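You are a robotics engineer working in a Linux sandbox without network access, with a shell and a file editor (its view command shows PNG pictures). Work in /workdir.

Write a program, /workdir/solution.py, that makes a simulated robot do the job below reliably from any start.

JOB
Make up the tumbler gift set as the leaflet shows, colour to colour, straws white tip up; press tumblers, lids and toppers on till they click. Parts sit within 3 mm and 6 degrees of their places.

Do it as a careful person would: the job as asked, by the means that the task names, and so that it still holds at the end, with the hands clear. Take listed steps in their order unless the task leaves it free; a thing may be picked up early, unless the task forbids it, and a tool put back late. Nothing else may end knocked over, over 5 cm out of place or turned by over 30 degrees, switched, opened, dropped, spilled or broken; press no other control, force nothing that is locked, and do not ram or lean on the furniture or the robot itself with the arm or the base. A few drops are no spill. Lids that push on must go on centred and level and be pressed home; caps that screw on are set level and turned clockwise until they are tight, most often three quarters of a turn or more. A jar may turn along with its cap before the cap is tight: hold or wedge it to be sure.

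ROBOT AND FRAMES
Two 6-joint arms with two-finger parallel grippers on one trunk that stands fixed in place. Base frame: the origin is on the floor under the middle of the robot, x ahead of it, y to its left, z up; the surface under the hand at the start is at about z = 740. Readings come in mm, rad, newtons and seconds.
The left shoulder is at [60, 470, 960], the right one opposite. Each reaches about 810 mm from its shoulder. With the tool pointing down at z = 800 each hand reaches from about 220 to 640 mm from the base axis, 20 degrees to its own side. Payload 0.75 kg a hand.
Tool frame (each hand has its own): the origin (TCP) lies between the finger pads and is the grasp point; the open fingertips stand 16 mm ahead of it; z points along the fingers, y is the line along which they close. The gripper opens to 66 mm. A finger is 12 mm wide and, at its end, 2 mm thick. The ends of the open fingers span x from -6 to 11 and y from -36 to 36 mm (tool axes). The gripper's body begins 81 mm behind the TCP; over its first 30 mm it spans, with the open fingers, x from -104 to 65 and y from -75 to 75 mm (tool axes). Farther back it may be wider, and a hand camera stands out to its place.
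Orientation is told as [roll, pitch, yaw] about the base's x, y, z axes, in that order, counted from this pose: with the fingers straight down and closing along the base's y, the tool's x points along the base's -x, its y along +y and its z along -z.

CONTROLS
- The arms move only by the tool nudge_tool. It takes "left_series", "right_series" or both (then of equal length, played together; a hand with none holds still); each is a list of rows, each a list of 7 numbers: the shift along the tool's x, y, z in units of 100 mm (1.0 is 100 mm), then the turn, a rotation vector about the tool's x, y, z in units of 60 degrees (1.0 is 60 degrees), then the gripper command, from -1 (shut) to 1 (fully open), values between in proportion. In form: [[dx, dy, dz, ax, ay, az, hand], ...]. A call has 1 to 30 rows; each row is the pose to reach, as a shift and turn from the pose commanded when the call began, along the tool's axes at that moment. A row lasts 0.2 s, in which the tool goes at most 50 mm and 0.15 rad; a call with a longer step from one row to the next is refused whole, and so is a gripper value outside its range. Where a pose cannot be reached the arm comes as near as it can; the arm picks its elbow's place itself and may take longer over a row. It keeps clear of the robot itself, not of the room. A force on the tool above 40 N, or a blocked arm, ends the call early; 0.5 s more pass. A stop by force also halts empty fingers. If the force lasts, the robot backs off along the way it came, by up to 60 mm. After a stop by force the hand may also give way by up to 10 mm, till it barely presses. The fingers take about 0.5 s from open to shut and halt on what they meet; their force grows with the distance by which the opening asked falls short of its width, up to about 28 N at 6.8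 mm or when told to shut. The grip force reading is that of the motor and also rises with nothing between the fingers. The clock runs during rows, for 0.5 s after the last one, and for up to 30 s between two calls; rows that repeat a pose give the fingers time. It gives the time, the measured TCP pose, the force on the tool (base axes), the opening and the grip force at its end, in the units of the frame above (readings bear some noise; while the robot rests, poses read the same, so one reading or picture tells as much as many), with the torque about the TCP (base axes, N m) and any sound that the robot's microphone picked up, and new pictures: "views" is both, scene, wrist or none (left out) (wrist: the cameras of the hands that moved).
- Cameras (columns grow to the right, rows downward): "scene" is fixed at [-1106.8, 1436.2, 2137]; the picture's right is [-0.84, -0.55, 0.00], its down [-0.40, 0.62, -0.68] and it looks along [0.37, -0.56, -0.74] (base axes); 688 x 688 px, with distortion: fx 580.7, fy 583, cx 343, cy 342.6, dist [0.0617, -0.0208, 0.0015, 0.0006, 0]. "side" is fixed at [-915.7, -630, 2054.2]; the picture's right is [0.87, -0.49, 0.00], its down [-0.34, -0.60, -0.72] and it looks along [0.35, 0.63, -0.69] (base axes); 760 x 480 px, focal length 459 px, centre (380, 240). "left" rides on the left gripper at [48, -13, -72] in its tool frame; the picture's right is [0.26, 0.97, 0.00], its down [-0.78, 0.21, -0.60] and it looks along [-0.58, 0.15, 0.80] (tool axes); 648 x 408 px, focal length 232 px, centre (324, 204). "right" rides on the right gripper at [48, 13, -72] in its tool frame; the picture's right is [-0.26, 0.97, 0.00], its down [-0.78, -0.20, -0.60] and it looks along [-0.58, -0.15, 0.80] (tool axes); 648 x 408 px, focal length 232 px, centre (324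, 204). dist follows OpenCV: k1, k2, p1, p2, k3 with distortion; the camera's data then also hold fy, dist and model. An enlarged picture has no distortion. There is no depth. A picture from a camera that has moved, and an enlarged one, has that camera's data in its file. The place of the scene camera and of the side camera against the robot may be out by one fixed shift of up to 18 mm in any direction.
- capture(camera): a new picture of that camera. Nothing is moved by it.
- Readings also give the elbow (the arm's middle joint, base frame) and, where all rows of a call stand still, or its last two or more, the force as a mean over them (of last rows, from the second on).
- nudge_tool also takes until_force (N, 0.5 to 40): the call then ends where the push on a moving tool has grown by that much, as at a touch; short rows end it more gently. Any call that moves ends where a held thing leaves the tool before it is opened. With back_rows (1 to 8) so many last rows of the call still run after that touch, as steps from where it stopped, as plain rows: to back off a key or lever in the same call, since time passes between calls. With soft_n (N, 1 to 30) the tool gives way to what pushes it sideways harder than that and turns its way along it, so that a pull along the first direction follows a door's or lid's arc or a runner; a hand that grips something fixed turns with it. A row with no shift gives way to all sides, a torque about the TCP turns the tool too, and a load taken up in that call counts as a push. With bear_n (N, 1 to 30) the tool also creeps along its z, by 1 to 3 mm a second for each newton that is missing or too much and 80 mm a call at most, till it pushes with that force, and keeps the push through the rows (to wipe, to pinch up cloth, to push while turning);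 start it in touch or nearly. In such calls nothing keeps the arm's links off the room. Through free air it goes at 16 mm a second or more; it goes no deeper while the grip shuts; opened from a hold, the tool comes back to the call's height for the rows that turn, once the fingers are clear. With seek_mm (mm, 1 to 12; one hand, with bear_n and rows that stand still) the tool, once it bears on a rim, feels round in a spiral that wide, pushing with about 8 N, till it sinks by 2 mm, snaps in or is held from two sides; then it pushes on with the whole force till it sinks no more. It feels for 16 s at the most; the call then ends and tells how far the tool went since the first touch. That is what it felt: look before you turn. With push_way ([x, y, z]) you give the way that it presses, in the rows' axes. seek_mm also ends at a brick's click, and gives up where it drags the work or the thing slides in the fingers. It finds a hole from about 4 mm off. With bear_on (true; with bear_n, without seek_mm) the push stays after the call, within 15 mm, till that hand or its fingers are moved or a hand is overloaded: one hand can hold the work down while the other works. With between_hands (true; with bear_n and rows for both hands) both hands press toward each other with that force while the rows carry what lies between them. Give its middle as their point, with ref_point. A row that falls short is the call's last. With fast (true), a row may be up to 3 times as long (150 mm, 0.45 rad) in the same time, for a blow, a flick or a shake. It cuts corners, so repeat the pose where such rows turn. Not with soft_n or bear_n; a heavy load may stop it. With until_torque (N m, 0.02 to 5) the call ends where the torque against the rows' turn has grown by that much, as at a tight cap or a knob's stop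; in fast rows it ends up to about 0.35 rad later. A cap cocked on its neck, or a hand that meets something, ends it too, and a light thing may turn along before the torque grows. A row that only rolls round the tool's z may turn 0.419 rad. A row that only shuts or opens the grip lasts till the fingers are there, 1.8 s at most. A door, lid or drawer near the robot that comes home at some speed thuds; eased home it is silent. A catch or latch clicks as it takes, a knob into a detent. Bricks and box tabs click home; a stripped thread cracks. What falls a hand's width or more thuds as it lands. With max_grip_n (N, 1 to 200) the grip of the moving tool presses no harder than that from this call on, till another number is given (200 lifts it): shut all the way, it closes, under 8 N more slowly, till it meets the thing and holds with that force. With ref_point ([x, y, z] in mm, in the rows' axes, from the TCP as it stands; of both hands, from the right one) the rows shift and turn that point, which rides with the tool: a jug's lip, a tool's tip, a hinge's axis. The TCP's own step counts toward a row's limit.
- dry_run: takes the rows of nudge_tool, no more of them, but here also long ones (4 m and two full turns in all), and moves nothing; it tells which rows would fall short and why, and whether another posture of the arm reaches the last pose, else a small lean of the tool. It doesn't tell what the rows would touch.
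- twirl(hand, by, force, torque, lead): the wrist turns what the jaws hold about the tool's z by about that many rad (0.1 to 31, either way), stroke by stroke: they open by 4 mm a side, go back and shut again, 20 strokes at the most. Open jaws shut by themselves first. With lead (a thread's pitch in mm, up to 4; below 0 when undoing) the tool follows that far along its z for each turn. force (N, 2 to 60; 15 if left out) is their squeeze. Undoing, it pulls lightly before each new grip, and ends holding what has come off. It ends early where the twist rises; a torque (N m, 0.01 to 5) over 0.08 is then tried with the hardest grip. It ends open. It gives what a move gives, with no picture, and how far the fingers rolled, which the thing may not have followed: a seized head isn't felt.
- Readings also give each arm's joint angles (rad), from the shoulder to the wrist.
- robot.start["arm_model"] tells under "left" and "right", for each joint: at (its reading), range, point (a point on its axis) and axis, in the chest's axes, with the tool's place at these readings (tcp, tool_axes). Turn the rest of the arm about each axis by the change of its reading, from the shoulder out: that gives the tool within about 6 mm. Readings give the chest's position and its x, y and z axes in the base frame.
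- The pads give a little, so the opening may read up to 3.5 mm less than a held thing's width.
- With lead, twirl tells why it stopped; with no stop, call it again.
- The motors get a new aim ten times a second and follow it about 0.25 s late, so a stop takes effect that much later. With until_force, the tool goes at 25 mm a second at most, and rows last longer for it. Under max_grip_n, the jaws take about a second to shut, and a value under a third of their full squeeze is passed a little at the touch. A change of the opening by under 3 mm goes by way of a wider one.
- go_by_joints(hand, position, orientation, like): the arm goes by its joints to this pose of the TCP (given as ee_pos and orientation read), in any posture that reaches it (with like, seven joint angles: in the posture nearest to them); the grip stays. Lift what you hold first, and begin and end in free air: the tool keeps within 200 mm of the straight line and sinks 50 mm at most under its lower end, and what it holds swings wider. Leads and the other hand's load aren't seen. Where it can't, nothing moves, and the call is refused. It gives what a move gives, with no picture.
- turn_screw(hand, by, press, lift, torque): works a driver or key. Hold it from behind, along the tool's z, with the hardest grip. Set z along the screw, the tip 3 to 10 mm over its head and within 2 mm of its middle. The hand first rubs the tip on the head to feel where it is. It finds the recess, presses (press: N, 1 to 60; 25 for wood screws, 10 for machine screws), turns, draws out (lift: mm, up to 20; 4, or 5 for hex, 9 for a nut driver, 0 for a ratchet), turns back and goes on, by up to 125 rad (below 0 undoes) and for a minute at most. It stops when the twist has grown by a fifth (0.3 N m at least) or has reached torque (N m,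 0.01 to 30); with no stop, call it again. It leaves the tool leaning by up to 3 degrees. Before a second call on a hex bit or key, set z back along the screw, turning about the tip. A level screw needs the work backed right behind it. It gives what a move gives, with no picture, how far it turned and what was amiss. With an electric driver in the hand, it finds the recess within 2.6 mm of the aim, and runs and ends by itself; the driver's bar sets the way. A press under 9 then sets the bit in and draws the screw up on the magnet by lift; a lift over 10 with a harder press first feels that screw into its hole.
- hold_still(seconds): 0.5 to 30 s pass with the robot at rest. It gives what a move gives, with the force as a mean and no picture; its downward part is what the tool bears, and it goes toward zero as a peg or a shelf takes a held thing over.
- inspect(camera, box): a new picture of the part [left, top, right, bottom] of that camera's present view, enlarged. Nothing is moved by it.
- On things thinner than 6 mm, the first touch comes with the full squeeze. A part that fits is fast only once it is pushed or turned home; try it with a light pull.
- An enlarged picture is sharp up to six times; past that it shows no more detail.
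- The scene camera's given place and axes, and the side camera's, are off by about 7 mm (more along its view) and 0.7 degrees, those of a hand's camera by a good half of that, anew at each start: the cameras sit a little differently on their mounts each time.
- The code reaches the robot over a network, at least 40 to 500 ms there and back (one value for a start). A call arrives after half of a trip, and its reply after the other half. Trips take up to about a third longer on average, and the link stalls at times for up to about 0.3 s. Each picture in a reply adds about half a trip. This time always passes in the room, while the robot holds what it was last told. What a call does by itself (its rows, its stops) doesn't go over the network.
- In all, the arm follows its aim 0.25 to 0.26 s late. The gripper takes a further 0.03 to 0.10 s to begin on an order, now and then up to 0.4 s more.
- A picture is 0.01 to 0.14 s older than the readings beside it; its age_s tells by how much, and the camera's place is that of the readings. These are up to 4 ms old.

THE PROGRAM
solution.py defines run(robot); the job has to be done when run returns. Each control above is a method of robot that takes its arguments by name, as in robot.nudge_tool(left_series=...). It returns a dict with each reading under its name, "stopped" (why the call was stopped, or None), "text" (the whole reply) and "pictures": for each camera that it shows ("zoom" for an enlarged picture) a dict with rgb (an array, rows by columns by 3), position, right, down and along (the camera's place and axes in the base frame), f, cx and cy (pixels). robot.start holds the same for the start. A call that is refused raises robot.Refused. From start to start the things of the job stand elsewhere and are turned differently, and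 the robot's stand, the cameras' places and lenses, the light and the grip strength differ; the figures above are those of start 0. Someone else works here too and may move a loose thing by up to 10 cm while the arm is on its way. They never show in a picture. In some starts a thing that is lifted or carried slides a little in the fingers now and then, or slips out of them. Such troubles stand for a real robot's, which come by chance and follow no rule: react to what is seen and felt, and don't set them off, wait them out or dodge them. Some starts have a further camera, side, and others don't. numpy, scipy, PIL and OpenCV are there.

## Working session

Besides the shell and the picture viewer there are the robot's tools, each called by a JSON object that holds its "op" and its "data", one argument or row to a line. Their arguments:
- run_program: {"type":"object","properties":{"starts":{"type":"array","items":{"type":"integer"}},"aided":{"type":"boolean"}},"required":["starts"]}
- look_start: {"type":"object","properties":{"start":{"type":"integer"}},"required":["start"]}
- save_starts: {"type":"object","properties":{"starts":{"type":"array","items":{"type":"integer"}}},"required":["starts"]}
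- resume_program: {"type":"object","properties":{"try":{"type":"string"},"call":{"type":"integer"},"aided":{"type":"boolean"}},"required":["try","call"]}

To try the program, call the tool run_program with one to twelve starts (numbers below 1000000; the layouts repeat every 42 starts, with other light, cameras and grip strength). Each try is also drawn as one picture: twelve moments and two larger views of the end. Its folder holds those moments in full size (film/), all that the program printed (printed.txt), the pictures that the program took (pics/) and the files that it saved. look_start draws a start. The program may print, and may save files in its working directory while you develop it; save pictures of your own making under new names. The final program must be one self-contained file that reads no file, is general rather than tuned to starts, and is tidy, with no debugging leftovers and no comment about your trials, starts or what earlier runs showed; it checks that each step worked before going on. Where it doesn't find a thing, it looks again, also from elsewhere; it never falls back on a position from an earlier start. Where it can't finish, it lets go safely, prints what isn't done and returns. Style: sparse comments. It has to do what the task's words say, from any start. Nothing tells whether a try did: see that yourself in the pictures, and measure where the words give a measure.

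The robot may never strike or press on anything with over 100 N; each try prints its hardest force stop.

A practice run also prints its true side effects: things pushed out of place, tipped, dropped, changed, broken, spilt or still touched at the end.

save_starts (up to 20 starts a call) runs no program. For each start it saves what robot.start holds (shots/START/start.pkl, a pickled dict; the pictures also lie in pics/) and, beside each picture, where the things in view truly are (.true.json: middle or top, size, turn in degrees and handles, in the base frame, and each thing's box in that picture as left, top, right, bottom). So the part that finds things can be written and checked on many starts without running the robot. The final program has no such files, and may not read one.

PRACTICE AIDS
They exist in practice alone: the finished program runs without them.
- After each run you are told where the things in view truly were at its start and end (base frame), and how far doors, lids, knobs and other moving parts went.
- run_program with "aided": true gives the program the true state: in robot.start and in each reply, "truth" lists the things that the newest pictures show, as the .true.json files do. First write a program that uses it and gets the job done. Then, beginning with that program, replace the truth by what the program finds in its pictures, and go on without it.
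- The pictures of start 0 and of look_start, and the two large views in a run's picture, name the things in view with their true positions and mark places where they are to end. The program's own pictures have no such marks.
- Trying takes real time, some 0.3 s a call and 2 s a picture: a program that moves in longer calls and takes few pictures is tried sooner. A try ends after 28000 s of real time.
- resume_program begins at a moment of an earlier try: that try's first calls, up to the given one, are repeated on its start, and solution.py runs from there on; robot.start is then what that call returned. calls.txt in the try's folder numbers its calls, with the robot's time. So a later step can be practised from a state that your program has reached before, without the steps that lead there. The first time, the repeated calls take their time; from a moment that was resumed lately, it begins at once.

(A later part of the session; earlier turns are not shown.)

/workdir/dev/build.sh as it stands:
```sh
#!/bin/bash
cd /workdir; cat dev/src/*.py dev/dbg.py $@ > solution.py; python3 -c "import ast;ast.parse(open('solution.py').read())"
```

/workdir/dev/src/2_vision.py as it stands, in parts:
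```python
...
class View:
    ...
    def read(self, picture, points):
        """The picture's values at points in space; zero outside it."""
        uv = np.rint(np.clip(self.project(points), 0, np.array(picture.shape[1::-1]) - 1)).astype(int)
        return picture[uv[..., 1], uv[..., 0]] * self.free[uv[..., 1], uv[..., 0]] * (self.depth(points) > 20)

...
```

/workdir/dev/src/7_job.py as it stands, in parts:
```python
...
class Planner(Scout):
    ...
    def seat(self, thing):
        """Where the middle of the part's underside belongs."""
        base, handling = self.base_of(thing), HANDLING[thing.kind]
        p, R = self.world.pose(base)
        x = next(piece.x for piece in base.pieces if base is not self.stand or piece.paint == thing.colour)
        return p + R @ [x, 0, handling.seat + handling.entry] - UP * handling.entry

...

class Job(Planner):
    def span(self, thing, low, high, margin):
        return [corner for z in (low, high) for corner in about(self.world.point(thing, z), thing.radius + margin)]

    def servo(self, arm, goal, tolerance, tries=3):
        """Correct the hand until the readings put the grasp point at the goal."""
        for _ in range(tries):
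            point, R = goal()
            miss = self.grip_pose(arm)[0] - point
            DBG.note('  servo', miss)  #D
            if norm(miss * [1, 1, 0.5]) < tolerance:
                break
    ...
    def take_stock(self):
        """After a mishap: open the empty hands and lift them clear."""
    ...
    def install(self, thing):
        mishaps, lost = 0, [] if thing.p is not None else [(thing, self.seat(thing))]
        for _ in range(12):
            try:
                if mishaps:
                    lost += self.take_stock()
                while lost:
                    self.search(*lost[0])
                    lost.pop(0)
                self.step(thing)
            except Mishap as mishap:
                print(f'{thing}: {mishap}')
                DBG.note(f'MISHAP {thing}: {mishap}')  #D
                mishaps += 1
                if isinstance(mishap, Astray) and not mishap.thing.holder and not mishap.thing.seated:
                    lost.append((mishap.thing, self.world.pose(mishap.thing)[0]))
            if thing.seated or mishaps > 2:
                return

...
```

```bash
cd /workdir; cat dev/dbg.py dev/m1.py dev/fake.py dev/rep.py dev/lib.py dev/mont.py; ls runs
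```

```text
import pickle, time, copy, os
np.set_printoptions(linewidth=200,suppress=True,precision=1)
class Debug:
    def __init__(s): s.looks=[]; s.servos=[]; s.log=[]; s.T={}; s.t0=time.time(); s.out=open('notes.txt','w') if os.environ.get('OFFLINE') is None else None
    def note(s,*a):
        a=[x*1000 if isinstance(x,np.ndarray) and x.shape==(6,) else x for x in a]
        print(f'[{len(s.log)}]',*a,file=s.out,flush=True)
    def force(s,arm): return 'F',np.array(s.last[arm.name+'_wrist_force']).tolist(),s.last[arm.name+'_gripper_force']
    def servo(s,arm,before,path,way,commands,free):
        s.servos.append(dict(n=len(s.log),side=arm.side,before=before,path=path,way=way,cmd=commands,q=arm.q,trim=arm.trim.copy(),free=free,payload=arm.payload,F=s.last[arm.name+'_wrist_force'],tq=s.last[arm.name+'_torque']))
    def look(s,job,view,things):
        im,free=view.image,view.free; view.image=view.free=None; t=view.tints; view.tints={}
        s.looks.append((len(s.log),pickle.dumps(pack(job.world,view,things)))); view.image,view.free,view.tints=im,free,t
    def looked(s,job,view,fits):
        s.note('  look',view.arm.name[0],f'f{view.f:.0f}',' | '.join(f'{t} {f.seen} {f.share:.2f} {f.surprise:.0f}'+('' if matches(f) else ' !!') for t,f in fits.items()))
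    def name(s,t): return 'gift stand' if t.kind=='stand' else t.colour+' '+{'tumbler':'skinny tumbler','lid':'straw lid','topper':'straw topper'}.get(t.kind,t.kind)
    def state(s,job,thing,tag):
        w=job.world; msg=''
        if s.aided:
            job.driver.call('capture',camera=(thing.holder or s.arm).name); a=s.T.get(s.name(thing)); b=s.T.get(s.name(job.base_of(thing)))
            msg=f"TRUE {a['centre']} z{a['foot_top_z']} tilt {a['tilt']} base {b['centre']} z{b['foot_top_z']} t{b['tilt']}"
        s.arm=thing.holder or s.arm
        s.note(' ',tag,'est off',w.pose(thing)[0]-job.seat(thing),'lean',w.pose(thing)[1][:2,2]/DEG,'click' if job.driver.clicked else '',s.force(s.arm),s.arm.gap,msg)
    def save(s):
        pickle.dump(dict(looks=s.looks,servos=s.servos,log=s.log),open('log.pkl','wb')); print('calls',len(s.log),'wall',round(time.time()-s.t0),'sim',s.last['time_s'])
def pack(w,view,things):
    ix=lambda a:None if a is None else w.arms.index(a)
    return dict(x=w.x,P=w.P,arms=[dict(name=a.name,side=a.side,q=a.q,gap=a.gap,balance=a.balance) for a in w.arms],arm=ix(view.arm),
        things=[(t.kind,t.colour,t.slot.start,t.p,t.R,ix(t.holder),t.seated) for t in w.things],grasped=[t.grasped for t in w.things],want=[w.things.index(t) for t in things])
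DBG=Debug()
class Spy:
    def __init__(s,robot):
        s.r=robot; s.start=robot.start; s.Refused=robot.Refused; DBG.aided='truth' in robot.start; s.seen(robot.start)
    def seen(s,o):
        if 'left_ee_pos' in o: DBG.last=o
        for t in o.get('truth') or []: DBG.T[t['name']]=t
    def __getattr__(s,name):
        def f(**k):
            t=time.time(); o=getattr(s.r,name)(**k); s.seen(o); d=dict(o); d['wall']=time.time()-t
            d['pictures']={c:{a:b for a,b in p.items() if a!='rgb'} for c,p in o.get('pictures',{}).items()}; DBG.log.append((name,k,d))
            odd=[l for l in o['text'].split('\n') if 'cx and cy' not in l and l!='taken' and not l.startswith(('left','right','chest','inspect','nudge_tool time','go_by_joints time','capture','time_s'))]
            if odd or o['stopped']: DBG.note('   TEXT',o['stopped'],odd)
            return o
        return f
def run(robot):
    import traceback
    job=Job(Spy(robot))
    try:
        job.assemble()
    except Exception: traceback.print_exc(); DBG.note(traceback.format_exc())
    finally:
        print('not done:',[str(t) for t in job.parts.values() if not t.seated]); DBG.save()
import os; os.environ["OFFLINE"]="1"
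exec(open("/workdir/dev/lib.py").read())
exec(open('/workdir/dev/dbg.py').read())
class Fake:
    class Refused(Exception): pass
    def __init__(s,n):
        s.start=pickle.load(open(f'/workdir/shots/{n}/start.pkl','rb')); s.start['truth']=list(truth(n).values()); s.t=0; s.n=0
        s.q={h:np.array(s.start[h+'_joint angles'])[[0,1,3,4,5,6]] for h in('left','right')}; s.gap={'left':66,'right':66}; s.width=0
    def reply(s):
        o=dict(stopped=None,text='',time_s=s.t,pictures={}); s.n+=1
        for h,sd in(('left',-1),('right',1)):
            q=s.q[h]+GIVE*gravity(sd,s.q[h]); c=forward(sd,q)
            o.update({h+'_ee_pos':c.p,h+'_orientation':Rotation.from_matrix(c.R@DOWN).as_euler('xyz'),h+'_joint angles':np.insert(q,2,0),h+'_finger_gap':s.gap[h],h+'_wrist_force':[0,0,0],h+'_torque':[0,0,0],h+'_gripper_force':0})
        return o
    def nudge_tool(s,**k):
        for h,sd in(('left',-1),('right',1)):
            if h+'_series' in k:
                r=np.array(k[h+'_series']); assert len(r)<=30 and np.isfinite(r).all(); c=forward(sd,s.q[h]); z=np.vstack([np.zeros(7),r])
                assert norm(np.diff(z[:,:3],axis=0)).max()<=.5; Rs=rotation(z[:,3:6]*60*DEG); assert norm(rotvec(np.swapaxes(Rs[:-1],1,2)@Rs[1:])).max()<=.15
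                q=inverse(sd,c.p+r[:,:3]@c.R.T*100,c.R@Rs[1:]); assert np.isfinite(q).all()
                if q[:,4].min()<.15 or q[:,1].max()>1.22 or abs(q[:,[3,5]]).max()>3.05: print('LIMIT',q.min(0),q.max(0))
                s.q[h]=q[-1]; s.t+=.2*len(r)+.5; g=33*(r[-1,6]+1); s.gap[h]=g if g>1 else s.width
        return s.reply()
    def go_by_joints(s,hand,position,orientation,like): s.q[hand]=np.array(like)[[0,1,3,4,5,6]]; return s.reply()
STICK[:]=0; STICK_PER_LOAD[:]=0

def blind(job,f,n):
    def look(arm,things,subjects=(),others=3):
        f.n+=1; f.t+=.3
        if things and things[-1].kind in HANDLING and things[-1].holder is not arm and (not things[-1].holder or len(things)==1): f.width=HANDLING[things[-1].kind].width
        return {t:Fit(50,1,0) for t in things}
    def survey():
        T=truth(n); w=job.world
        for arm in job.arms: job.driver.jump(arm, job.raised(arm, arm.q, CRUISE))
        for t in [job.stand,*job.parts.values()]:
            w.put(t,*tpose(t,T),[.1]*6)
            if t.kind=='straw': w.put(job.sockets[t.colour],*tpose(t,T),[.1]*6)
        if os.path.exists(f'/tmp/terrain{n}.pkl'): job.terrain=pickle.load(open(f'/tmp/terrain{n}.pkl','rb'))
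        else:
            S=Terrain.SPOTS; c=np.mean([tpose(job.parts['straw',k],T)[0] for k in COLOURS],0); x=S[...,0]-c[0]-40; y=S[...,1]-c[1]-326
            h=np.where((x>150)&(x<290)&(abs(y)<200),np.clip(TABLE+(x-150)*4,0,TABLE+250),TABLE+2)
            for cy in(-250,270): h=np.where((abs(x+20)<150)&(abs(y-cy)<105)&((abs(x+20)>138)|(abs(y-cy)>93)),TABLE+8,h)
            h=np.where((x>30)&(y>440),TABLE+200,h); h=np.where((x>30)&(y<-500),TABLE+180,h); job.terrain=Terrain(h,h<TABLE+3)
    def press(thing): job.driver.clicked=True
    job.look=look; job.survey=survey; job.press=press; job.world.doubt=lambda t,b,p:(.3,bearing(job.world.tool(t.holder)[1][:,1])+np.pi/2); DBG.state=lambda *a:None
if __name__=='__main__':
  for n in map(int,sys.argv[1:]):
    t0=time.time(); print('== start',n); f=Fake(n); job=Job(Spy(f)); blind(job,f,n); job.assemble()
    print('END',n,f.n,round(f.t),round(time.time()-t0),[str(t) for t in job.parts.values() if not t.seated])
exec(open('/workdir/dev/lib.py').read())
from PIL import Image
class A: pass
class Run:
    def __init__(s,name):
        s.dir=(glob.glob('/workdir/runs/'+name.replace('_','_start')) or glob.glob(f'/workdir/runs/{name}*'))[0]; s.D=pickle.load(open(s.dir+'/log.pkl','rb')); s.log=s.D['log']; s.looks=dict(s.D['looks'])
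        files=[f for f in sorted(glob.glob(s.dir+'/pics/*.png'),key=lambda f:int(os.path.basename(f).split('_')[0])) if not os.path.basename(f).startswith('000') and not f.endswith(('scene.png','side.png'))]
        calls=[i+1 for i,(n,k,o) in enumerate(s.log) for c in o['pictures'] if c not in('scene','side')]
        s.file=dict(zip(calls,files))
    def truth(s,n,first=False):
        T={}
        for _,k,o in s.log[:n]:
            for t in o.get('truth') or []: T[t['name']]=t
        return T
    def pic(s,n):
        p=dict(next(iter(s.log[n-1][2]['pictures'].values()))); p['rgb']=np.array(Image.open(s.file[n]).convert('RGB')); return p
    def at(s,n):
        d=pickle.loads(s.looks[n]); arms=[]
        for a in d['arms']:
            b=A(); b.__dict__.update(a); arms.append(b)
        w=World(arms)
        for kind,col,i,p,R,h,seated in d['things']:
            t=Thing(kind,col,i); t.p,t.R,t.holder,t.seated=p,R,None if h is None else arms[h],seated; w.things.append(t)
        w.x,w.P=d['x'],d['P']
        return w,w.view(arms[d['arm']],s.pic(n)),[w.things[i] for i in d['want']]
if __name__=='__main__':
    r=Run(sys.argv[1]); ims=[]; raw='raw' in sys.argv; k=float(os.environ.get('K',1.2))
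    for n in [int(a) for a in sys.argv[2:] if a.isdigit()] or sorted(r.looks):
        w,v,ts=r.at(n); print(n,[(str(t),w.fit(v,t)) for t in ts])
        im=draw(w,v,ts,k) if not raw else cv2.resize(np.clip(v.image,0,255).astype(np.uint8),None,fx=k,fy=k,interpolation=cv2.INTER_CUBIC)[::-1,::-1,::-1].copy()
        im=cv2.resize(im,(int(648*k),int(408*k))); cv2.putText(im,str(n),(5,20),0,.7,(0,255,255),2); ims.append(im)
    sheet(ims,int(os.environ.get('C',2)))
import glob,pickle,sys,json,os,time
for _f in sorted(glob.glob('/workdir/dev/src/*.py')): exec(compile(open(_f).read(),_f,'exec'))
np.set_printoptions(linewidth=200,suppress=True,precision=2)
def truth(s):
    d={}
    for f in glob.glob(f'/workdir/shots/{s}/pics/*.true.json'):
        for t in json.load(open(f))['things']: d[t['name']]=t
    return d
def tname(t): return 'gift stand' if t.kind=='stand' else t.colour+' '+{'tumbler':'skinny tumbler','lid':'straw lid','topper':'straw topper'}.get(t.kind,t.kind)
def tpose(t,T):
    a=T[tname(t)]; p=np.r_[a['centre'][:2],a['foot_top_z'][0]]; R=spin(2,a['yaw']*DEG)
    if t.kind=='stand': p=p+6*R[:,1]
    return p,R
def draw(w,v,things=None,k=1.5):
    im=cv2.resize(np.clip(v.image,0,255).astype(np.uint8),None,fx=k,fy=k,interpolation=cv2.INTER_CUBIC); w.aim(v)
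    for t in (things or w.known()):
        for paint,X,N in (w.outlines(v,t) if t else w.finger_outlines(v)):
            uv=v.project(X); n=unit((N@v.R)[:,:2]); sc=v.f/np.median(v.depth(X)); d,ok=v.edges(uv,n,paint,t and t.colour,2*max(1,sc/2.5),sc)
            for a,b,g in zip(uv,d,ok):
                c=(0,255,0) if g and abs(b)<max(.9,.3*sc) else (255,255,0) if g else (255,0,0)
                cv2.circle(im,tuple(np.round(((a+.5)*k-.5)*8).astype(int)),8,c,-1,cv2.LINE_AA,3)
    m=cv2.resize(v.free,None,fx=k,fy=k)>.5
    cv2.drawContours(im,cv2.findContours(m.astype(np.uint8),cv2.RETR_LIST,cv2.CHAIN_APPROX_NONE)[0],-1,(0,120,255),1)
    return im[::-1,::-1,::-1].copy()
def sheet(ims,cols=2,out='/workdir/pics/m.png'):
    ims=ims+[np.zeros_like(ims[0])]*(-len(ims)%cols)
    cv2.imwrite(out,np.vstack([np.hstack(ims[i:i+cols]) for i in range(0,len(ims),cols)]))
import sys
from PIL import Image, ImageDraw
def mont(files,out,cols=2,rot=True,scale=1.):
    ims=[]
    for f in files:
        m=Image.open(f).convert('RGB')
        if rot and m.size==(648,408): m=m.rotate(180)
        if scale!=1: m=m.resize((int(m.width*scale),int(m.height*scale)),Image.LANCZOS)
        ImageDraw.Draw(m).text((3,3),f.split('/')[-1],fill=(255,255,0)); ims.append(m)
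    w=max(m.width for m in ims);h=max(m.height for m in ims)
    W=Image.new('RGB',(w*cols,h*((len(ims)+cols-1)//cols)))
    for i,m in enumerate(ims): W.paste(m,((i%cols)*w,(i//cols)*h))
    W.save(out)
if __name__=='__main__':
    mont(sys.argv[3:],'/workdir/pics/m.png',int(sys.argv[1]),scale=float(sys.argv[2]))
003_start0
004_start3
004_start8
005_start3
006_start3
007_start4
008_start11
008_start2
008_start20
008_start23
008_start25
008_start26
008_start28
008_start9
```

View /workdir/start0/pics/000_scene.png

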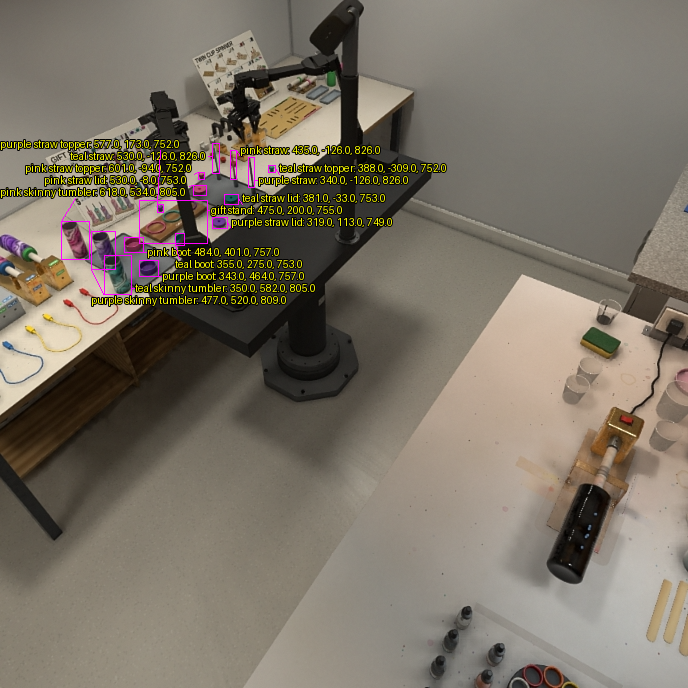

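```bash
cd /workdir; python3 dev/fake.py 23 2>&1 | grep -v -e TEXT -e servo -e gap | cut -c1-170 | head -150
```

```text
== start 23
[2] purple boot: left cost 3.1 tilt 20 yaw -100 None None
[2]   travel right lift 0 pull 0 spare 36 ends [60. 60.]
[3]   travel left lift 90 pull 0 spare 7 ends [60.   31.43]
[8]   travel left lift 120 pull 0 spare -1 ends [26.45 26.  ]
[9]   observe cost 6.3 doubt 0.3 at 140
[9]   travel right lift 30 pull 0 spare 10 ends [60. 48.]
[16] teal boot: left cost 1.5 tilt 10 yaw -20 None None
[16]   travel right lift 30 pull 0 spare 12 ends [51.51 60.  ]
[17]   travel left lift 30 pull 0 spare 3 ends [25.33 27.13]
[22]   travel left lift 30 pull 0 spare 3 ends [25.03 26.  ]
[23]   observe cost 5.6 doubt 0.3 at 140
[23]   travel right lift 0 pull 0 spare 8 ends [60.   56.39]
[30] pink boot: left cost 4.6 tilt 20 yaw -40 None None
[30]   travel right lift 0 pull 0 spare 6 ends [60. 60.]
[31]   travel left lift 360 pull 160 spare -3 ends [25.69 13.04]
[36]   travel left lift 390 pull 160 spare -5 ends [13.08 23.51]
[37]   observe cost 7.4 doubt 0.3 at 180
[37]   travel right lift 0 pull 0 spare 25 ends [60.   48.93]
[44] purple tumbler: left cost 0.8 tilt 20 yaw -50 None None
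[44]   travel right lift 0 pull 0 spare 27 ends [52.2 60. ]
[45]   travel left lift 60 pull 0 spare 2 ends [25.02 33.34]
[50]   travel left lift 30 pull 0 spare 2 ends [23.95 26.  ]
[51]   observe cost 7.1 doubt 0.3 at 140
[51]   travel right lift 0 pull 0 spare 15 ends [60.   48.85]
[58] teal tumbler: left cost 0.0 tilt 10 yaw 0 None None
[58]   travel right lift 0 pull 0 spare 16 ends [47.77 60.  ]
[59]   travel left lift 0 pull 0 spare 3 ends [25.9  33.17]
[64]   travel left lift 30 pull 0 spare 3 ends [25.41 26.  ]
[65]   observe cost 6.0 doubt 0.3 at 140
[65]   travel right lift 0 pull 0 spare 13 ends [60.   50.54]
[72] pink tumbler: left cost 1.2 tilt 20 yaw 10 None None
[72]   travel right lift 0 pull 0 spare 12 ends [49.93 60.  ]
[73]   travel left lift 60 pull 0 spare 4 ends [25.42 33.34]
[78]   travel left lift 30 pull 80 spare 1 ends [22.9 26. ]
[79]   observe cost 6.9 doubt 0.3 at 150
[79]   travel right lift 30 pull 0 spare 6 ends [60.  54.4]
[86] purple lid: right cost 3.5 tilt 40 yaw -10 None None
[86]   travel left lift 0 pull 0 spare 6 ends [24.16 60.  ]
[87]   travel right lift 150 pull 0 spare 1 ends [59.01 19.61]
[92]   travel right lift 180 pull 0 spare -1 ends [19.6 26. ]
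[93]   observe cost 5.4 doubt 0.3 at 230
[93]   travel left lift 0 pull 0 spare 33 ends [60.   56.64]
[100] teal lid: left cost 0.1 tilt 10 yaw -60 None None
[100]   travel right lift 0 pull 0 spare 5 ends [24.7 60. ]
[101]   travel left lift 60 pull 0 spare 1 ends [60.   33.17]
[106]   travel left lift 30 pull 80 spare 2 ends [20.84 26.  ]
[107]   observe cost 5.6 doubt 0.3 at 140
[107]   travel right lift 0 pull 0 spare 36 ends [60. 60.]
[114] pink lid: left cost 8.7 tilt 10 yaw -20 None None
[114]   travel right lift 0 pull 0 spare 36 ends [60. 60.]
[115]   travel left lift 60 pull 0 spare -1 ends [24.67 -9.5 ]
[120]   travel left lift 60 pull 0 spare 1 ends [-9.38 26.  ]
[121]   observe cost 5.7 doubt 0.3 at 150
[121]   travel right lift 0 pull 0 spare 36 ends [60. 60.]
[128] purple straw: left cost 2.5 tilt 50 yaw -60 None None
[128]   travel right lift 0 pull 0 spare 36 ends [60. 60.]
[129]   travel left lift 30 pull 0 spare 9 ends [25.07 33.77]
[134]   travel left lift 0 pull 80 spare 3 ends [17.79 26.  ]
[135]   observe cost 3.2 doubt 0.3 at 110
[135]   travel right lift 0 pull 0 spare 32 ends [60.   56.31]
[142] teal straw: left cost inf tilt -70 yaw -180 None None
teal straw: the teal straw is out of reach
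[142] MISHAP teal straw: the teal straw is out of reach
[146] teal straw: left cost inf tilt -70 yaw -180 None None
teal straw: the teal straw is out of reach
[146] MISHAP teal straw: the teal straw is out of reach
[150] teal straw: left cost inf tilt -70 yaw -180 None None
teal straw: the teal straw is out of reach
[150] MISHAP teal straw: the teal straw is out of reach
[150] pink straw: left cost 9.1 tilt 70 yaw -40 None None
[150]   travel right lift 0 pull 0 spare 36 ends [60. 60.]
[151]   travel left lift 0 pull 0 spare 10 ends [60.   33.94]
[156]   travel left lift 240 pull 0 spare 3 ends [17.85 26.  ]
[158]   observe cost 7.0 doubt 0.3 at 70
[158]   travel right lift 0 pull 0 spare 29 ends [60. 60.]
[165] purple topper: right cost 6.5 tilt 40 yaw -70 None None
[165]   travel left lift 0 pull 0 spare 4 ends [24.42 60.  ]
[166]   travel right lift 0 pull 80 spare 10 ends [60.   33.64]
[171]   travel right lift 30 pull 80 spare 3 ends [22.91 26.  ]
[173]   observe cost 5.3 doubt 0.3 at 230
[173]   travel left lift 0 pull 0 spare 36 ends [60. 60.]
[180] pink topper: right cost 2.2 tilt 0 yaw 40 [318.   0. 742.] None
[180]   travel left lift 0 pull 0 spare 36 ends [60. 60.]
[181]   travel right lift 0 pull 80 spare 4 ends [24.55 33.  ]
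[186]   travel right lift 30 pull 0 spare 2 ends [22.95 25.  ]
[190] pink topper: left cost 0.0 tilt 10 yaw -60 None None
[190]   travel right lift 0 pull 0 spare 7 ends [25.81 60.  ]
[191]   travel left lift 0 pull 0 spare 9 ends [60.   33.17]
[196]   travel left lift 30 pull 80 spare 3 ends [24.9 26. ]
[197]   observe cost 5.7 doubt 0.3 at 150
[197]   travel right lift 0 pull 0 spare 24 ends [60.   58.92]
[204]   travel left lift 0 pull 0 spare 6 ends [25.7 60. ]
[205]   travel right lift 0 pull 0 spare 24 ends [58.91 60.  ]
END 23 355 594 40 ['teal straw', 'teal topper']
```

```bash
cd /workdir; python3 - <<'E'
s=open('dev/src/7_job.py').read()
s=s.replace("""        mishaps, lost = 0, [] if thing.p is not None else [(thing, self.seat(thing))]
        for _ in range(12):
            try:
                if mishaps:
                    lost += self.take_stock()
""","""        mishaps, lost = 0, [] if thing.p is not None else [(thing, self.seat(thing))]
        for _ in range(12):
            try:
                if self.upset:
                    lost += self.take_stock()
                    self.upset = False
""")
s=s.replace("""                mishaps += 1
""","""                mishaps, self.upset = mishaps + 1, True
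""")
s=s.replace("""class Job(Planner):
""","""class Job(Planner):
    upset = False

""")
open('dev/src/7_job.py','w').write(s)
E
sed -i "s/and not l.startswith/and l and not l.startswith/" dev/dbg.py
dev/build.sh dev/m1.py
```

```text
(no output)
```

{"op": "run_program", "data": {
  "starts": [4,2,9,11],
  "aided": true
}}

```text
start 4: the program ran to its end; ended at 1263 s after 656 calls; force stops 0; side effects: none; picture: runs/009_start4/film.png
truly, at the start (base frame, mm): gift stand middle [475.0, 0.0, 755.0], turned -90.0 degrees; pink boot middle [455.0, 411.0, 753.0], turned -6.0 degrees; pink straw middle [447.0, -319.0, 826.0], turned -86.0 degrees; teal boot middle [565.0, 292.0, 757.0], turned -97.0 degrees; teal straw middle [542.0, -313.0, 826.0], turned -86.0 degrees; purple boot middle [483.0, 198.0, 757.0], turned -120.0 degrees; purple straw middle [353.0, -325.0, 826.0], turned -86.0 degrees; pink skinny tumbler middle [372.0, 394.0, 805.0], turned -84.0 degrees; pink straw lid middle [577.0, -22.0, 749.0], turned 3.0 degrees; pink straw topper middle [321.0, -96.0, 752.0], turned -50.0 degrees; teal skinny tumbler middle [386.0, 262.0, 809.0], turned -146.0 degrees; teal straw lid middle [555.0, -197.0, 753.0], turned 55.0 degrees; teal straw topper middle [379.0, -176.0, 756.0], turned -83.0 degrees; purple skinny tumbler middle [353.0, 56.0, 805.0], turned 139.0 degrees; purple straw lid middle [461.0, -475.0, 749.0], turned 47.0 degrees; purple straw topper middle [389.0, -327.0, 756.0], turned -117.0 degrees
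truly, at the end (base frame, mm): gift stand middle [475.0, 0.0, 755.0], turned -90.0 degrees; pink boot middle [481.0, 85.0, 775.0], turned 154.0 degrees; pink straw middle [447.0, -319.0, 826.0], turned -86.0 degrees; teal boot middle [482.0, 0.0, 775.0], turned -111.0 degrees; teal straw middle [482.0, 1.0, 861.0], turned -78.0 degrees; purple boot middle [482.0, -86.0, 775.0], turned 132.0 degrees; purple straw middle [482.0, -86.0, 861.0], turned -118.0 degrees; pink skinny tumbler middle [372.0, 472.0, 771.0], turned -176.0 degrees; pink straw lid middle [577.0, -22.0, 749.0], turned 3.0 degrees; pink straw topper middle [321.0, -96.0, 752.0], turned -50.0 degrees; teal skinny tumbler middle [482.0, 0.0, 831.0], turned -129.0 degrees; teal straw lid middle [482.0, 0.0, 897.0], turned 88.0 degrees; teal straw topper middle [476.0, 16.0, 919.0], turned -92.0 degrees; purple skinny tumbler middle [482.0, -86.0, 831.0], turned 118.0 degrees; purple straw lid middle [482.0, -86.0, 897.0], turned 146.0 degrees; purple straw topper middle [481.0, -86.0, 946.0], turned -37.0 degrees
pink tumbler: the left arm was stopped: stopped in row 8 (left hand): the held thing left the tool; the commanded pose is now the measured one
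pink tumbler: the pink tumbler was not found
pink tumbler: the pink tumbler was not found
teal topper: the teal topper is not where it was
teal topper: the teal topper is not where it was
teal topper: the teal topper was not found
not done: ['pink tumbler', 'pink lid', 'pink straw', 'pink topper', 'teal topper']
calls 656 wall 1875 sim 1263.0

start 2: the program ran to its end; ended at 1326 s after 692 calls; force stops 0; side effects: none; picture: runs/009_start2/film.png
truly, at the start (base frame, mm): gift stand middle [450.0, 51.0, 755.0], turned -89.0 degrees; pink boot middle [686.0, 314.0, 753.0], turned -126.0 degrees; pink straw middle [385.0, -276.0, 826.0], turned -90.0 degrees; teal boot middle [373.0, 266.0, 757.0], turned -69.0 degrees; teal straw middle [480.0, -276.0, 826.0], turned -90.0 degrees; purple boot middle [289.0, 89.0, 753.0], turned -168.0 degrees; purple straw middle [290.0, -276.0, 826.0], turned -90.0 degrees; pink skinny tumbler middle [357.0, 361.0, 809.0], turned 160.0 degrees; pink straw lid middle [298.0, -13.0, 749.0], turned 161.0 degrees; pink straw topper middle [447.0, -227.0, 756.0], turned -33.0 degrees; teal skinny tumbler middle [309.0, 457.0, 805.0], turned 94.0 degrees; teal straw lid middle [333.0, -385.0, 749.0], turned 44.0 degrees; teal straw topper middle [452.0, -370.0, 752.0], turned 70.0 degrees; purple skinny tumbler middle [454.0, 248.0, 809.0], turned -91.0 degrees; purple straw lid middle [340.0, -154.0, 753.0], turned 28.0 degrees; purple straw topper middle [506.0, -211.0, 756.0], turned 158.0 degrees
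truly, at the end (base frame, mm): gift stand middle [450.0, 51.0, 755.0], turned -89.0 degrees; pink boot middle [456.0, 137.0, 775.0], turned -27.0 degrees; pink straw middle [454.0, 134.0, 861.0], turned 125.0 degrees; teal boot middle [457.0, 52.0, 775.0], turned -160.0 degrees; teal straw middle [457.0, 52.0, 861.0], turned -19.0 degrees; purple boot middle [458.0, -35.0, 775.0], turned 169.0 degrees; purple straw middle [458.0, -35.0, 861.0], turned -61.0 degrees; pink skinny tumbler middle [456.0, 137.0, 831.0], turned 140.0 degrees; pink straw lid middle [456.0, 137.0, 897.0], turned -179.0 degrees; pink straw topper middle [458.0, 141.0, 945.0], turned -179.0 degrees; teal skinny tumbler middle [457.0, 52.0, 831.0], turned 43.0 degrees; teal straw lid middle [457.0, 52.0, 897.0], turned -16.0 degrees; teal straw topper middle [457.0, 52.0, 946.0], turned -170.0 degrees; purple skinny tumbler middle [458.0, -35.0, 831.0], turned -142.0 degrees; purple straw lid middle [458.0, -35.0, 897.0], turned 47.0 degrees; purple straw topper middle [458.0, -35.0, 946.0], turned -162.0 degrees
teal topper: the teal topper does not go in
pink topper: the right arm was stopped: stopped in row 3 (right hand): the held thing left the tool; the commanded pose is now the measured one
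pink topper: the pink topper was not found
pink topper: the pink topper was not found
not done: ['pink topper']
calls 692 wall 2015 sim 1325.7

start 9: the program ran to its end; ended at 950 s after 525 calls; force stops 0; side effects: set topper purple is still touched; picture: runs/009_start9/film.png
truly, at the start (base frame, mm): gift stand middle [425.0, 250.0, 755.0], turned -90.0 degrees; pink boot middle [694.0, 593.0, 753.0], turned 107.0 degrees; pink straw middle [385.0, -76.0, 826.0], turned -90.0 degrees; teal boot middle [528.0, 344.0, 753.0], turned 174.0 degrees; teal straw middle [480.0, -76.0, 826.0], turned -90.0 degrees; purple boot middle [335.0, 464.0, 757.0], turned 38.0 degrees; purple straw middle [290.0, -76.0, 826.0], turned -90.0 degrees; pink skinny tumbler middle [427.0, 483.0, 809.0], turned -4.0 degrees; pink straw lid middle [312.0, 279.0, 749.0], turned -11.0 degrees; pink straw topper middle [340.0, -193.0, 752.0], turned -40.0 degrees; teal skinny tumbler middle [391.0, 646.0, 805.0], turned -90.0 degrees; teal straw lid middle [310.0, 131.0, 749.0], turned 3.0 degrees; teal straw topper middle [424.0, -32.0, 756.0], turned 44.0 degrees; purple skinny tumbler middle [577.0, 638.0, 805.0], turned -23.0 degrees; purple straw lid middle [411.0, 56.0, 753.0], turned 65.0 degrees; purple straw topper middle [444.0, -91.0, 756.0], turned 38.0 degrees
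truly, at the end (base frame, mm): gift stand middle [425.0, 250.0, 755.0], turned -90.0 degrees; pink boot middle [430.0, 336.0, 775.0], turned 129.0 degrees; pink straw middle [431.0, 336.0, 861.0], turned -50.0 degrees; teal boot middle [431.0, 250.0, 775.0], turned -55.0 degrees; teal straw middle [431.0, 250.0, 861.0], turned -40.0 degrees; purple boot middle [431.0, 163.0, 775.0], turned -64.0 degrees; purple straw middle [431.0, 164.0, 861.0], turned -60.0 degrees; pink skinny tumbler middle [430.0, 336.0, 831.0], turned -22.0 degrees; pink straw lid middle [430.0, 336.0, 897.0], turned 19.0 degrees; pink straw topper middle [340.0, -193.0, 752.0], turned -40.0 degrees; teal skinny tumbler middle [431.0, 250.0, 831.0], turned -41.0 degrees; teal straw lid middle [431.0, 250.0, 897.0], turned 23.0 degrees; teal straw topper middle [424.0, -32.0, 756.0], turned 44.0 degrees; purple skinny tumbler middle [431.0, 163.0, 831.0], turned -144.0 degrees; purple straw lid middle [431.0, 163.0, 897.0], turned 94.0 degrees; purple straw topper middle [437.0, 162.0, 962.0], turned 48.0 degrees
purple topper: the purple topper does not go in
purple topper: the purple topper does not go in
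purple topper: the purple straw is not where it was
Traceback (most recent call last):
  File "solution.py", line 1865, in run
    job.assemble()
    ~~~~~~~~~~~~^^
  File "solution.py", line 1814, in assemble
    if thing.holder: raise Mishap('still held')  #D
                     ^^^^^^^^^^^^^^^^^^^^^^^^^^
<run_path>.Mishap: still held
not done: ['pink topper', 'teal topper', 'purple topper']
calls 525 wall 1677 sim 948.5

start 11: the program ran to its end; ended at 1323 s after 658 calls; force stops 0; side effects: none; picture: runs/009_start11/film.png
truly, at the start (base frame, mm): gift stand middle [470.0, -10.0, 755.0], turned -88.0 degrees; pink boot middle [585.0, 119.0, 753.0], turned 0.0 degrees; pink straw middle [435.0, -326.0, 826.0], turned -90.0 degrees; teal boot middle [467.0, 202.0, 757.0], turned 59.0 degrees; teal straw middle [530.0, -326.0, 826.0], turned -90.0 degrees; purple boot middle [325.0, 234.0, 757.0], turned 140.0 degrees; purple straw middle [340.0, -326.0, 826.0], turned -90.0 degrees; pink skinny tumbler middle [456.0, 310.0, 809.0], turned 24.0 degrees; pink straw lid middle [691.0, -281.0, 749.0], turned 138.0 degrees; pink straw topper middle [582.0, -58.0, 752.0], turned 2.0 degrees; teal skinny tumbler middle [681.0, 392.0, 805.0], turned -86.0 degrees; teal straw lid middle [406.0, -505.0, 749.0], turned 174.0 degrees; teal straw topper middle [620.0, -299.0, 752.0], turned 131.0 degrees; purple skinny tumbler middle [351.0, 397.0, 805.0], turned 16.0 degrees; purple straw lid middle [312.0, -89.0, 749.0], turned -1.0 degrees; purple straw topper middle [489.0, -297.0, 756.0], turned -57.0 degrees
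truly, at the end (base frame, mm): gift stand middle [470.0, -10.0, 755.0], turned -88.0 degrees; pink boot middle [472.0, 75.0, 775.0], turned 41.0 degrees; pink straw middle [472.0, 76.0, 861.0], turned 10.0 degrees; teal boot middle [476.0, -9.0, 775.0], turned -20.0 degrees; teal straw middle [476.0, -8.0, 861.0], turned -98.0 degrees; purple boot middle [480.0, -95.0, 775.0], turned 39.0 degrees; purple straw middle [480.0, -94.0, 861.0], turned -80.0 degrees; pink skinny tumbler middle [472.0, 75.0, 831.0], turned 4.0 degrees; pink straw lid middle [472.0, 75.0, 897.0], turned -146.0 degrees; pink straw topper middle [582.0, -58.0, 752.0], turned 2.0 degrees; teal skinny tumbler middle [476.0, -9.0, 831.0], turned 175.0 degrees; teal straw lid middle [476.0, -9.0, 897.0], turned -82.0 degrees; teal straw topper middle [474.0, -10.0, 946.0], turned -169.0 degrees; purple skinny tumbler middle [480.0, -95.0, 831.0], turned -54.0 degrees; purple straw lid middle [480.0, -95.0, 897.0], turned -21.0 degrees; purple straw topper middle [480.0, -95.0, 946.0], turned -38.0 degrees
teal lid: the teal lid is not where it was
pink straw: the pink straw is not where it was
pink straw: the pink straw was not found
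pink straw: the pink straw was not found
teal topper: the teal topper does not go in
not done: ['pink straw', 'pink topper']
calls 658 wall 1969 sim 1322.6
```

```bash
cd /workdir; grep -n -e MISHAP -e TEXT -e "cost.*tilt" runs/009_start4/notes.txt | cut -c1-200; echo; awk '/pink tumbler: left cost/{f=1} f{print; n++} n>40{exit}' runs/009_start4/notes.txt | cut -c1-220
```

```text
64:[93] teal boot: left cost 1.8 tilt 20 yaw -40 None None
90:[124] purple boot: left cost 4.4 tilt 30 yaw 60 None None
117:[155] pink boot: left cost 6.9 tilt 40 yaw 110 None None
142:[186] teal tumbler: left cost 0.6 tilt 20 yaw -60 None None
167:[215]    TEXT None ['heard: snap']
173:[222] pink tumbler: left cost 0.0 tilt 10 yaw -10 None None
185:[234]    TEXT stopped in row 8 (left hand): the held thing left the tool; the commanded pose is now the measured one ['stopped in row 8 (left hand): the held thing left the tool; the commanded pos
186:[234] MISHAP pink tumbler: the left arm was stopped: stopped in row 8 (left hand): the held thing left the tool; the commanded pose is now the measured one
211:[285] MISHAP pink tumbler: the pink tumbler was not found
237:[336] MISHAP pink tumbler: the pink tumbler was not found
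238:[339] purple tumbler: right cost 0.1 tilt 10 yaw 60 None None
263:[367]    TEXT None ['heard: snap']
268:[373] teal lid: right cost 0.5 tilt 20 yaw 20 None None
290:[398]    TEXT None ['heard: snap']
295:[404] purple lid: right cost 3.0 tilt 30 yaw -70 None None
320:[432]    TEXT None ['heard: snap']
326:[439] teal straw: right cost 1.9 tilt 40 yaw 50 None None
356:[472] purple straw: right cost 1.1 tilt 30 yaw 60 None None
382:[502] teal topper: left cost 2.3 tilt 40 yaw -60 None None
418:[547] MISHAP teal topper: the teal topper is not where it was
424:[558] teal topper: right cost 20.3 tilt 50 yaw 20 None None
427:[560] MISHAP teal topper: the teal topper is not where it was
453:[611] MISHAP teal topper: the teal topper was not found
454:[614] purple topper: right cost 2.9 tilt 10 yaw -40 None None
482:[646]    TEXT None ['heard: snap']

[222] pink tumbler: left cost 0.0 tilt 10 yaw -10 None None
[222]   travel right lift 0 pull 0 spare 22 ends [60. 60.]
[223]   travel left lift 0 pull 0 spare 7 ends [29.9 33. ]
[225]   look l f484 pink tumbler 229 0.83 1
[227]   look l f459 pink tumbler 228 0.85 3
[227]   servo [ 3.4 -0.5  0.9]
[228]   servo [ 1.5 -0.1  0.9]
[230]   look l f402 pink tumbler 216 0.85 0
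[230]   servo [0.4 0.3 0.5]
[231]   gap 52.6 ('F', [-0.2, -0.5, 0.3], 33.2)
[233]   look l f232 pink tumbler 170 0.90 0
[233]   travel left lift 0 pull 0 spare 2 ends [21.6 26. ]
[234]    TEXT stopped in row 8 (left hand): the held thing left the tool; the commanded pose is now the measured one ['stopped in row 8 (left hand): the held thing left the tool; the commanded pose is now the measured on
[234] MISHAP pink tumbler: the left arm was stopped: stopped in row 8 (left hand): the held thing left the tool; the commanded pose is now the measured one
[238]   travel left lift 0 pull 0 spare 36 ends [60. 60.]
[240]   travel left lift 0 pull 0 spare 36 ends [60. 60.]
[242]   travel left lift 0 pull 0 spare 36 ends [60. 60.]
[244]   travel left lift 0 pull 0 spare 36 ends [60. 60.]
[246]   travel left lift 0 pull 0 spare 36 ends [60. 60.]
[248]   travel left lift 0 pull 0 spare 36 ends [60. 60.]
[250]   travel left lift 0 pull 0 spare 36 ends [60. 60.]
[252]   travel left lift 0 pull 0 spare 36 ends [60. 60.]
[254]   travel left lift 0 pull 0 spare 36 ends [60. 60.]
[256]   travel left lift 0 pull 0 spare 36 ends [60. 60.]
[258]   travel left lift 0 pull 0 spare 36 ends [60. 60.]
[260]   travel left lift 0 pull 0 spare 36 ends [60. 60.]
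[262]   travel left lift 0 pull 0 spare 36 ends [60. 60.]
[264]   travel left lift 0 pull 0 spare 36 ends [60. 60.]
[265]   travel right lift 0 pull 0 spare 36 ends [60. 60.]
[267]   travel right lift 0 pull 0 spare 36 ends [60. 60.]
[269]   travel right lift 0 pull 0 spare 36 ends [60. 60.]
[271]   travel right lift 0 pull 0 spare 36 ends [60. 60.]
[273]   travel right lift 0 pull 0 spare 36 ends [60. 60.]
[275]   travel right lift 0 pull 0 spare 36 ends [60. 60.]
[277]   travel right lift 0 pull 0 spare 36 ends [60. 60.]
[279]   travel right lift 0 pull 0 spare 36 ends [60. 60.]
[281]   travel right lift 0 pull 0 spare 36 ends [60. 60.]
[283]   travel right lift 0 pull 0 spare 36 ends [60. 60.]
[285] MISHAP pink tumbler: the pink tumbler was not found
[288]   travel right lift 0 pull 0 spare 36 ends [60. 60.]
[289]   travel left lift 0 pull 0 spare 36 ends [60. 60.]
```

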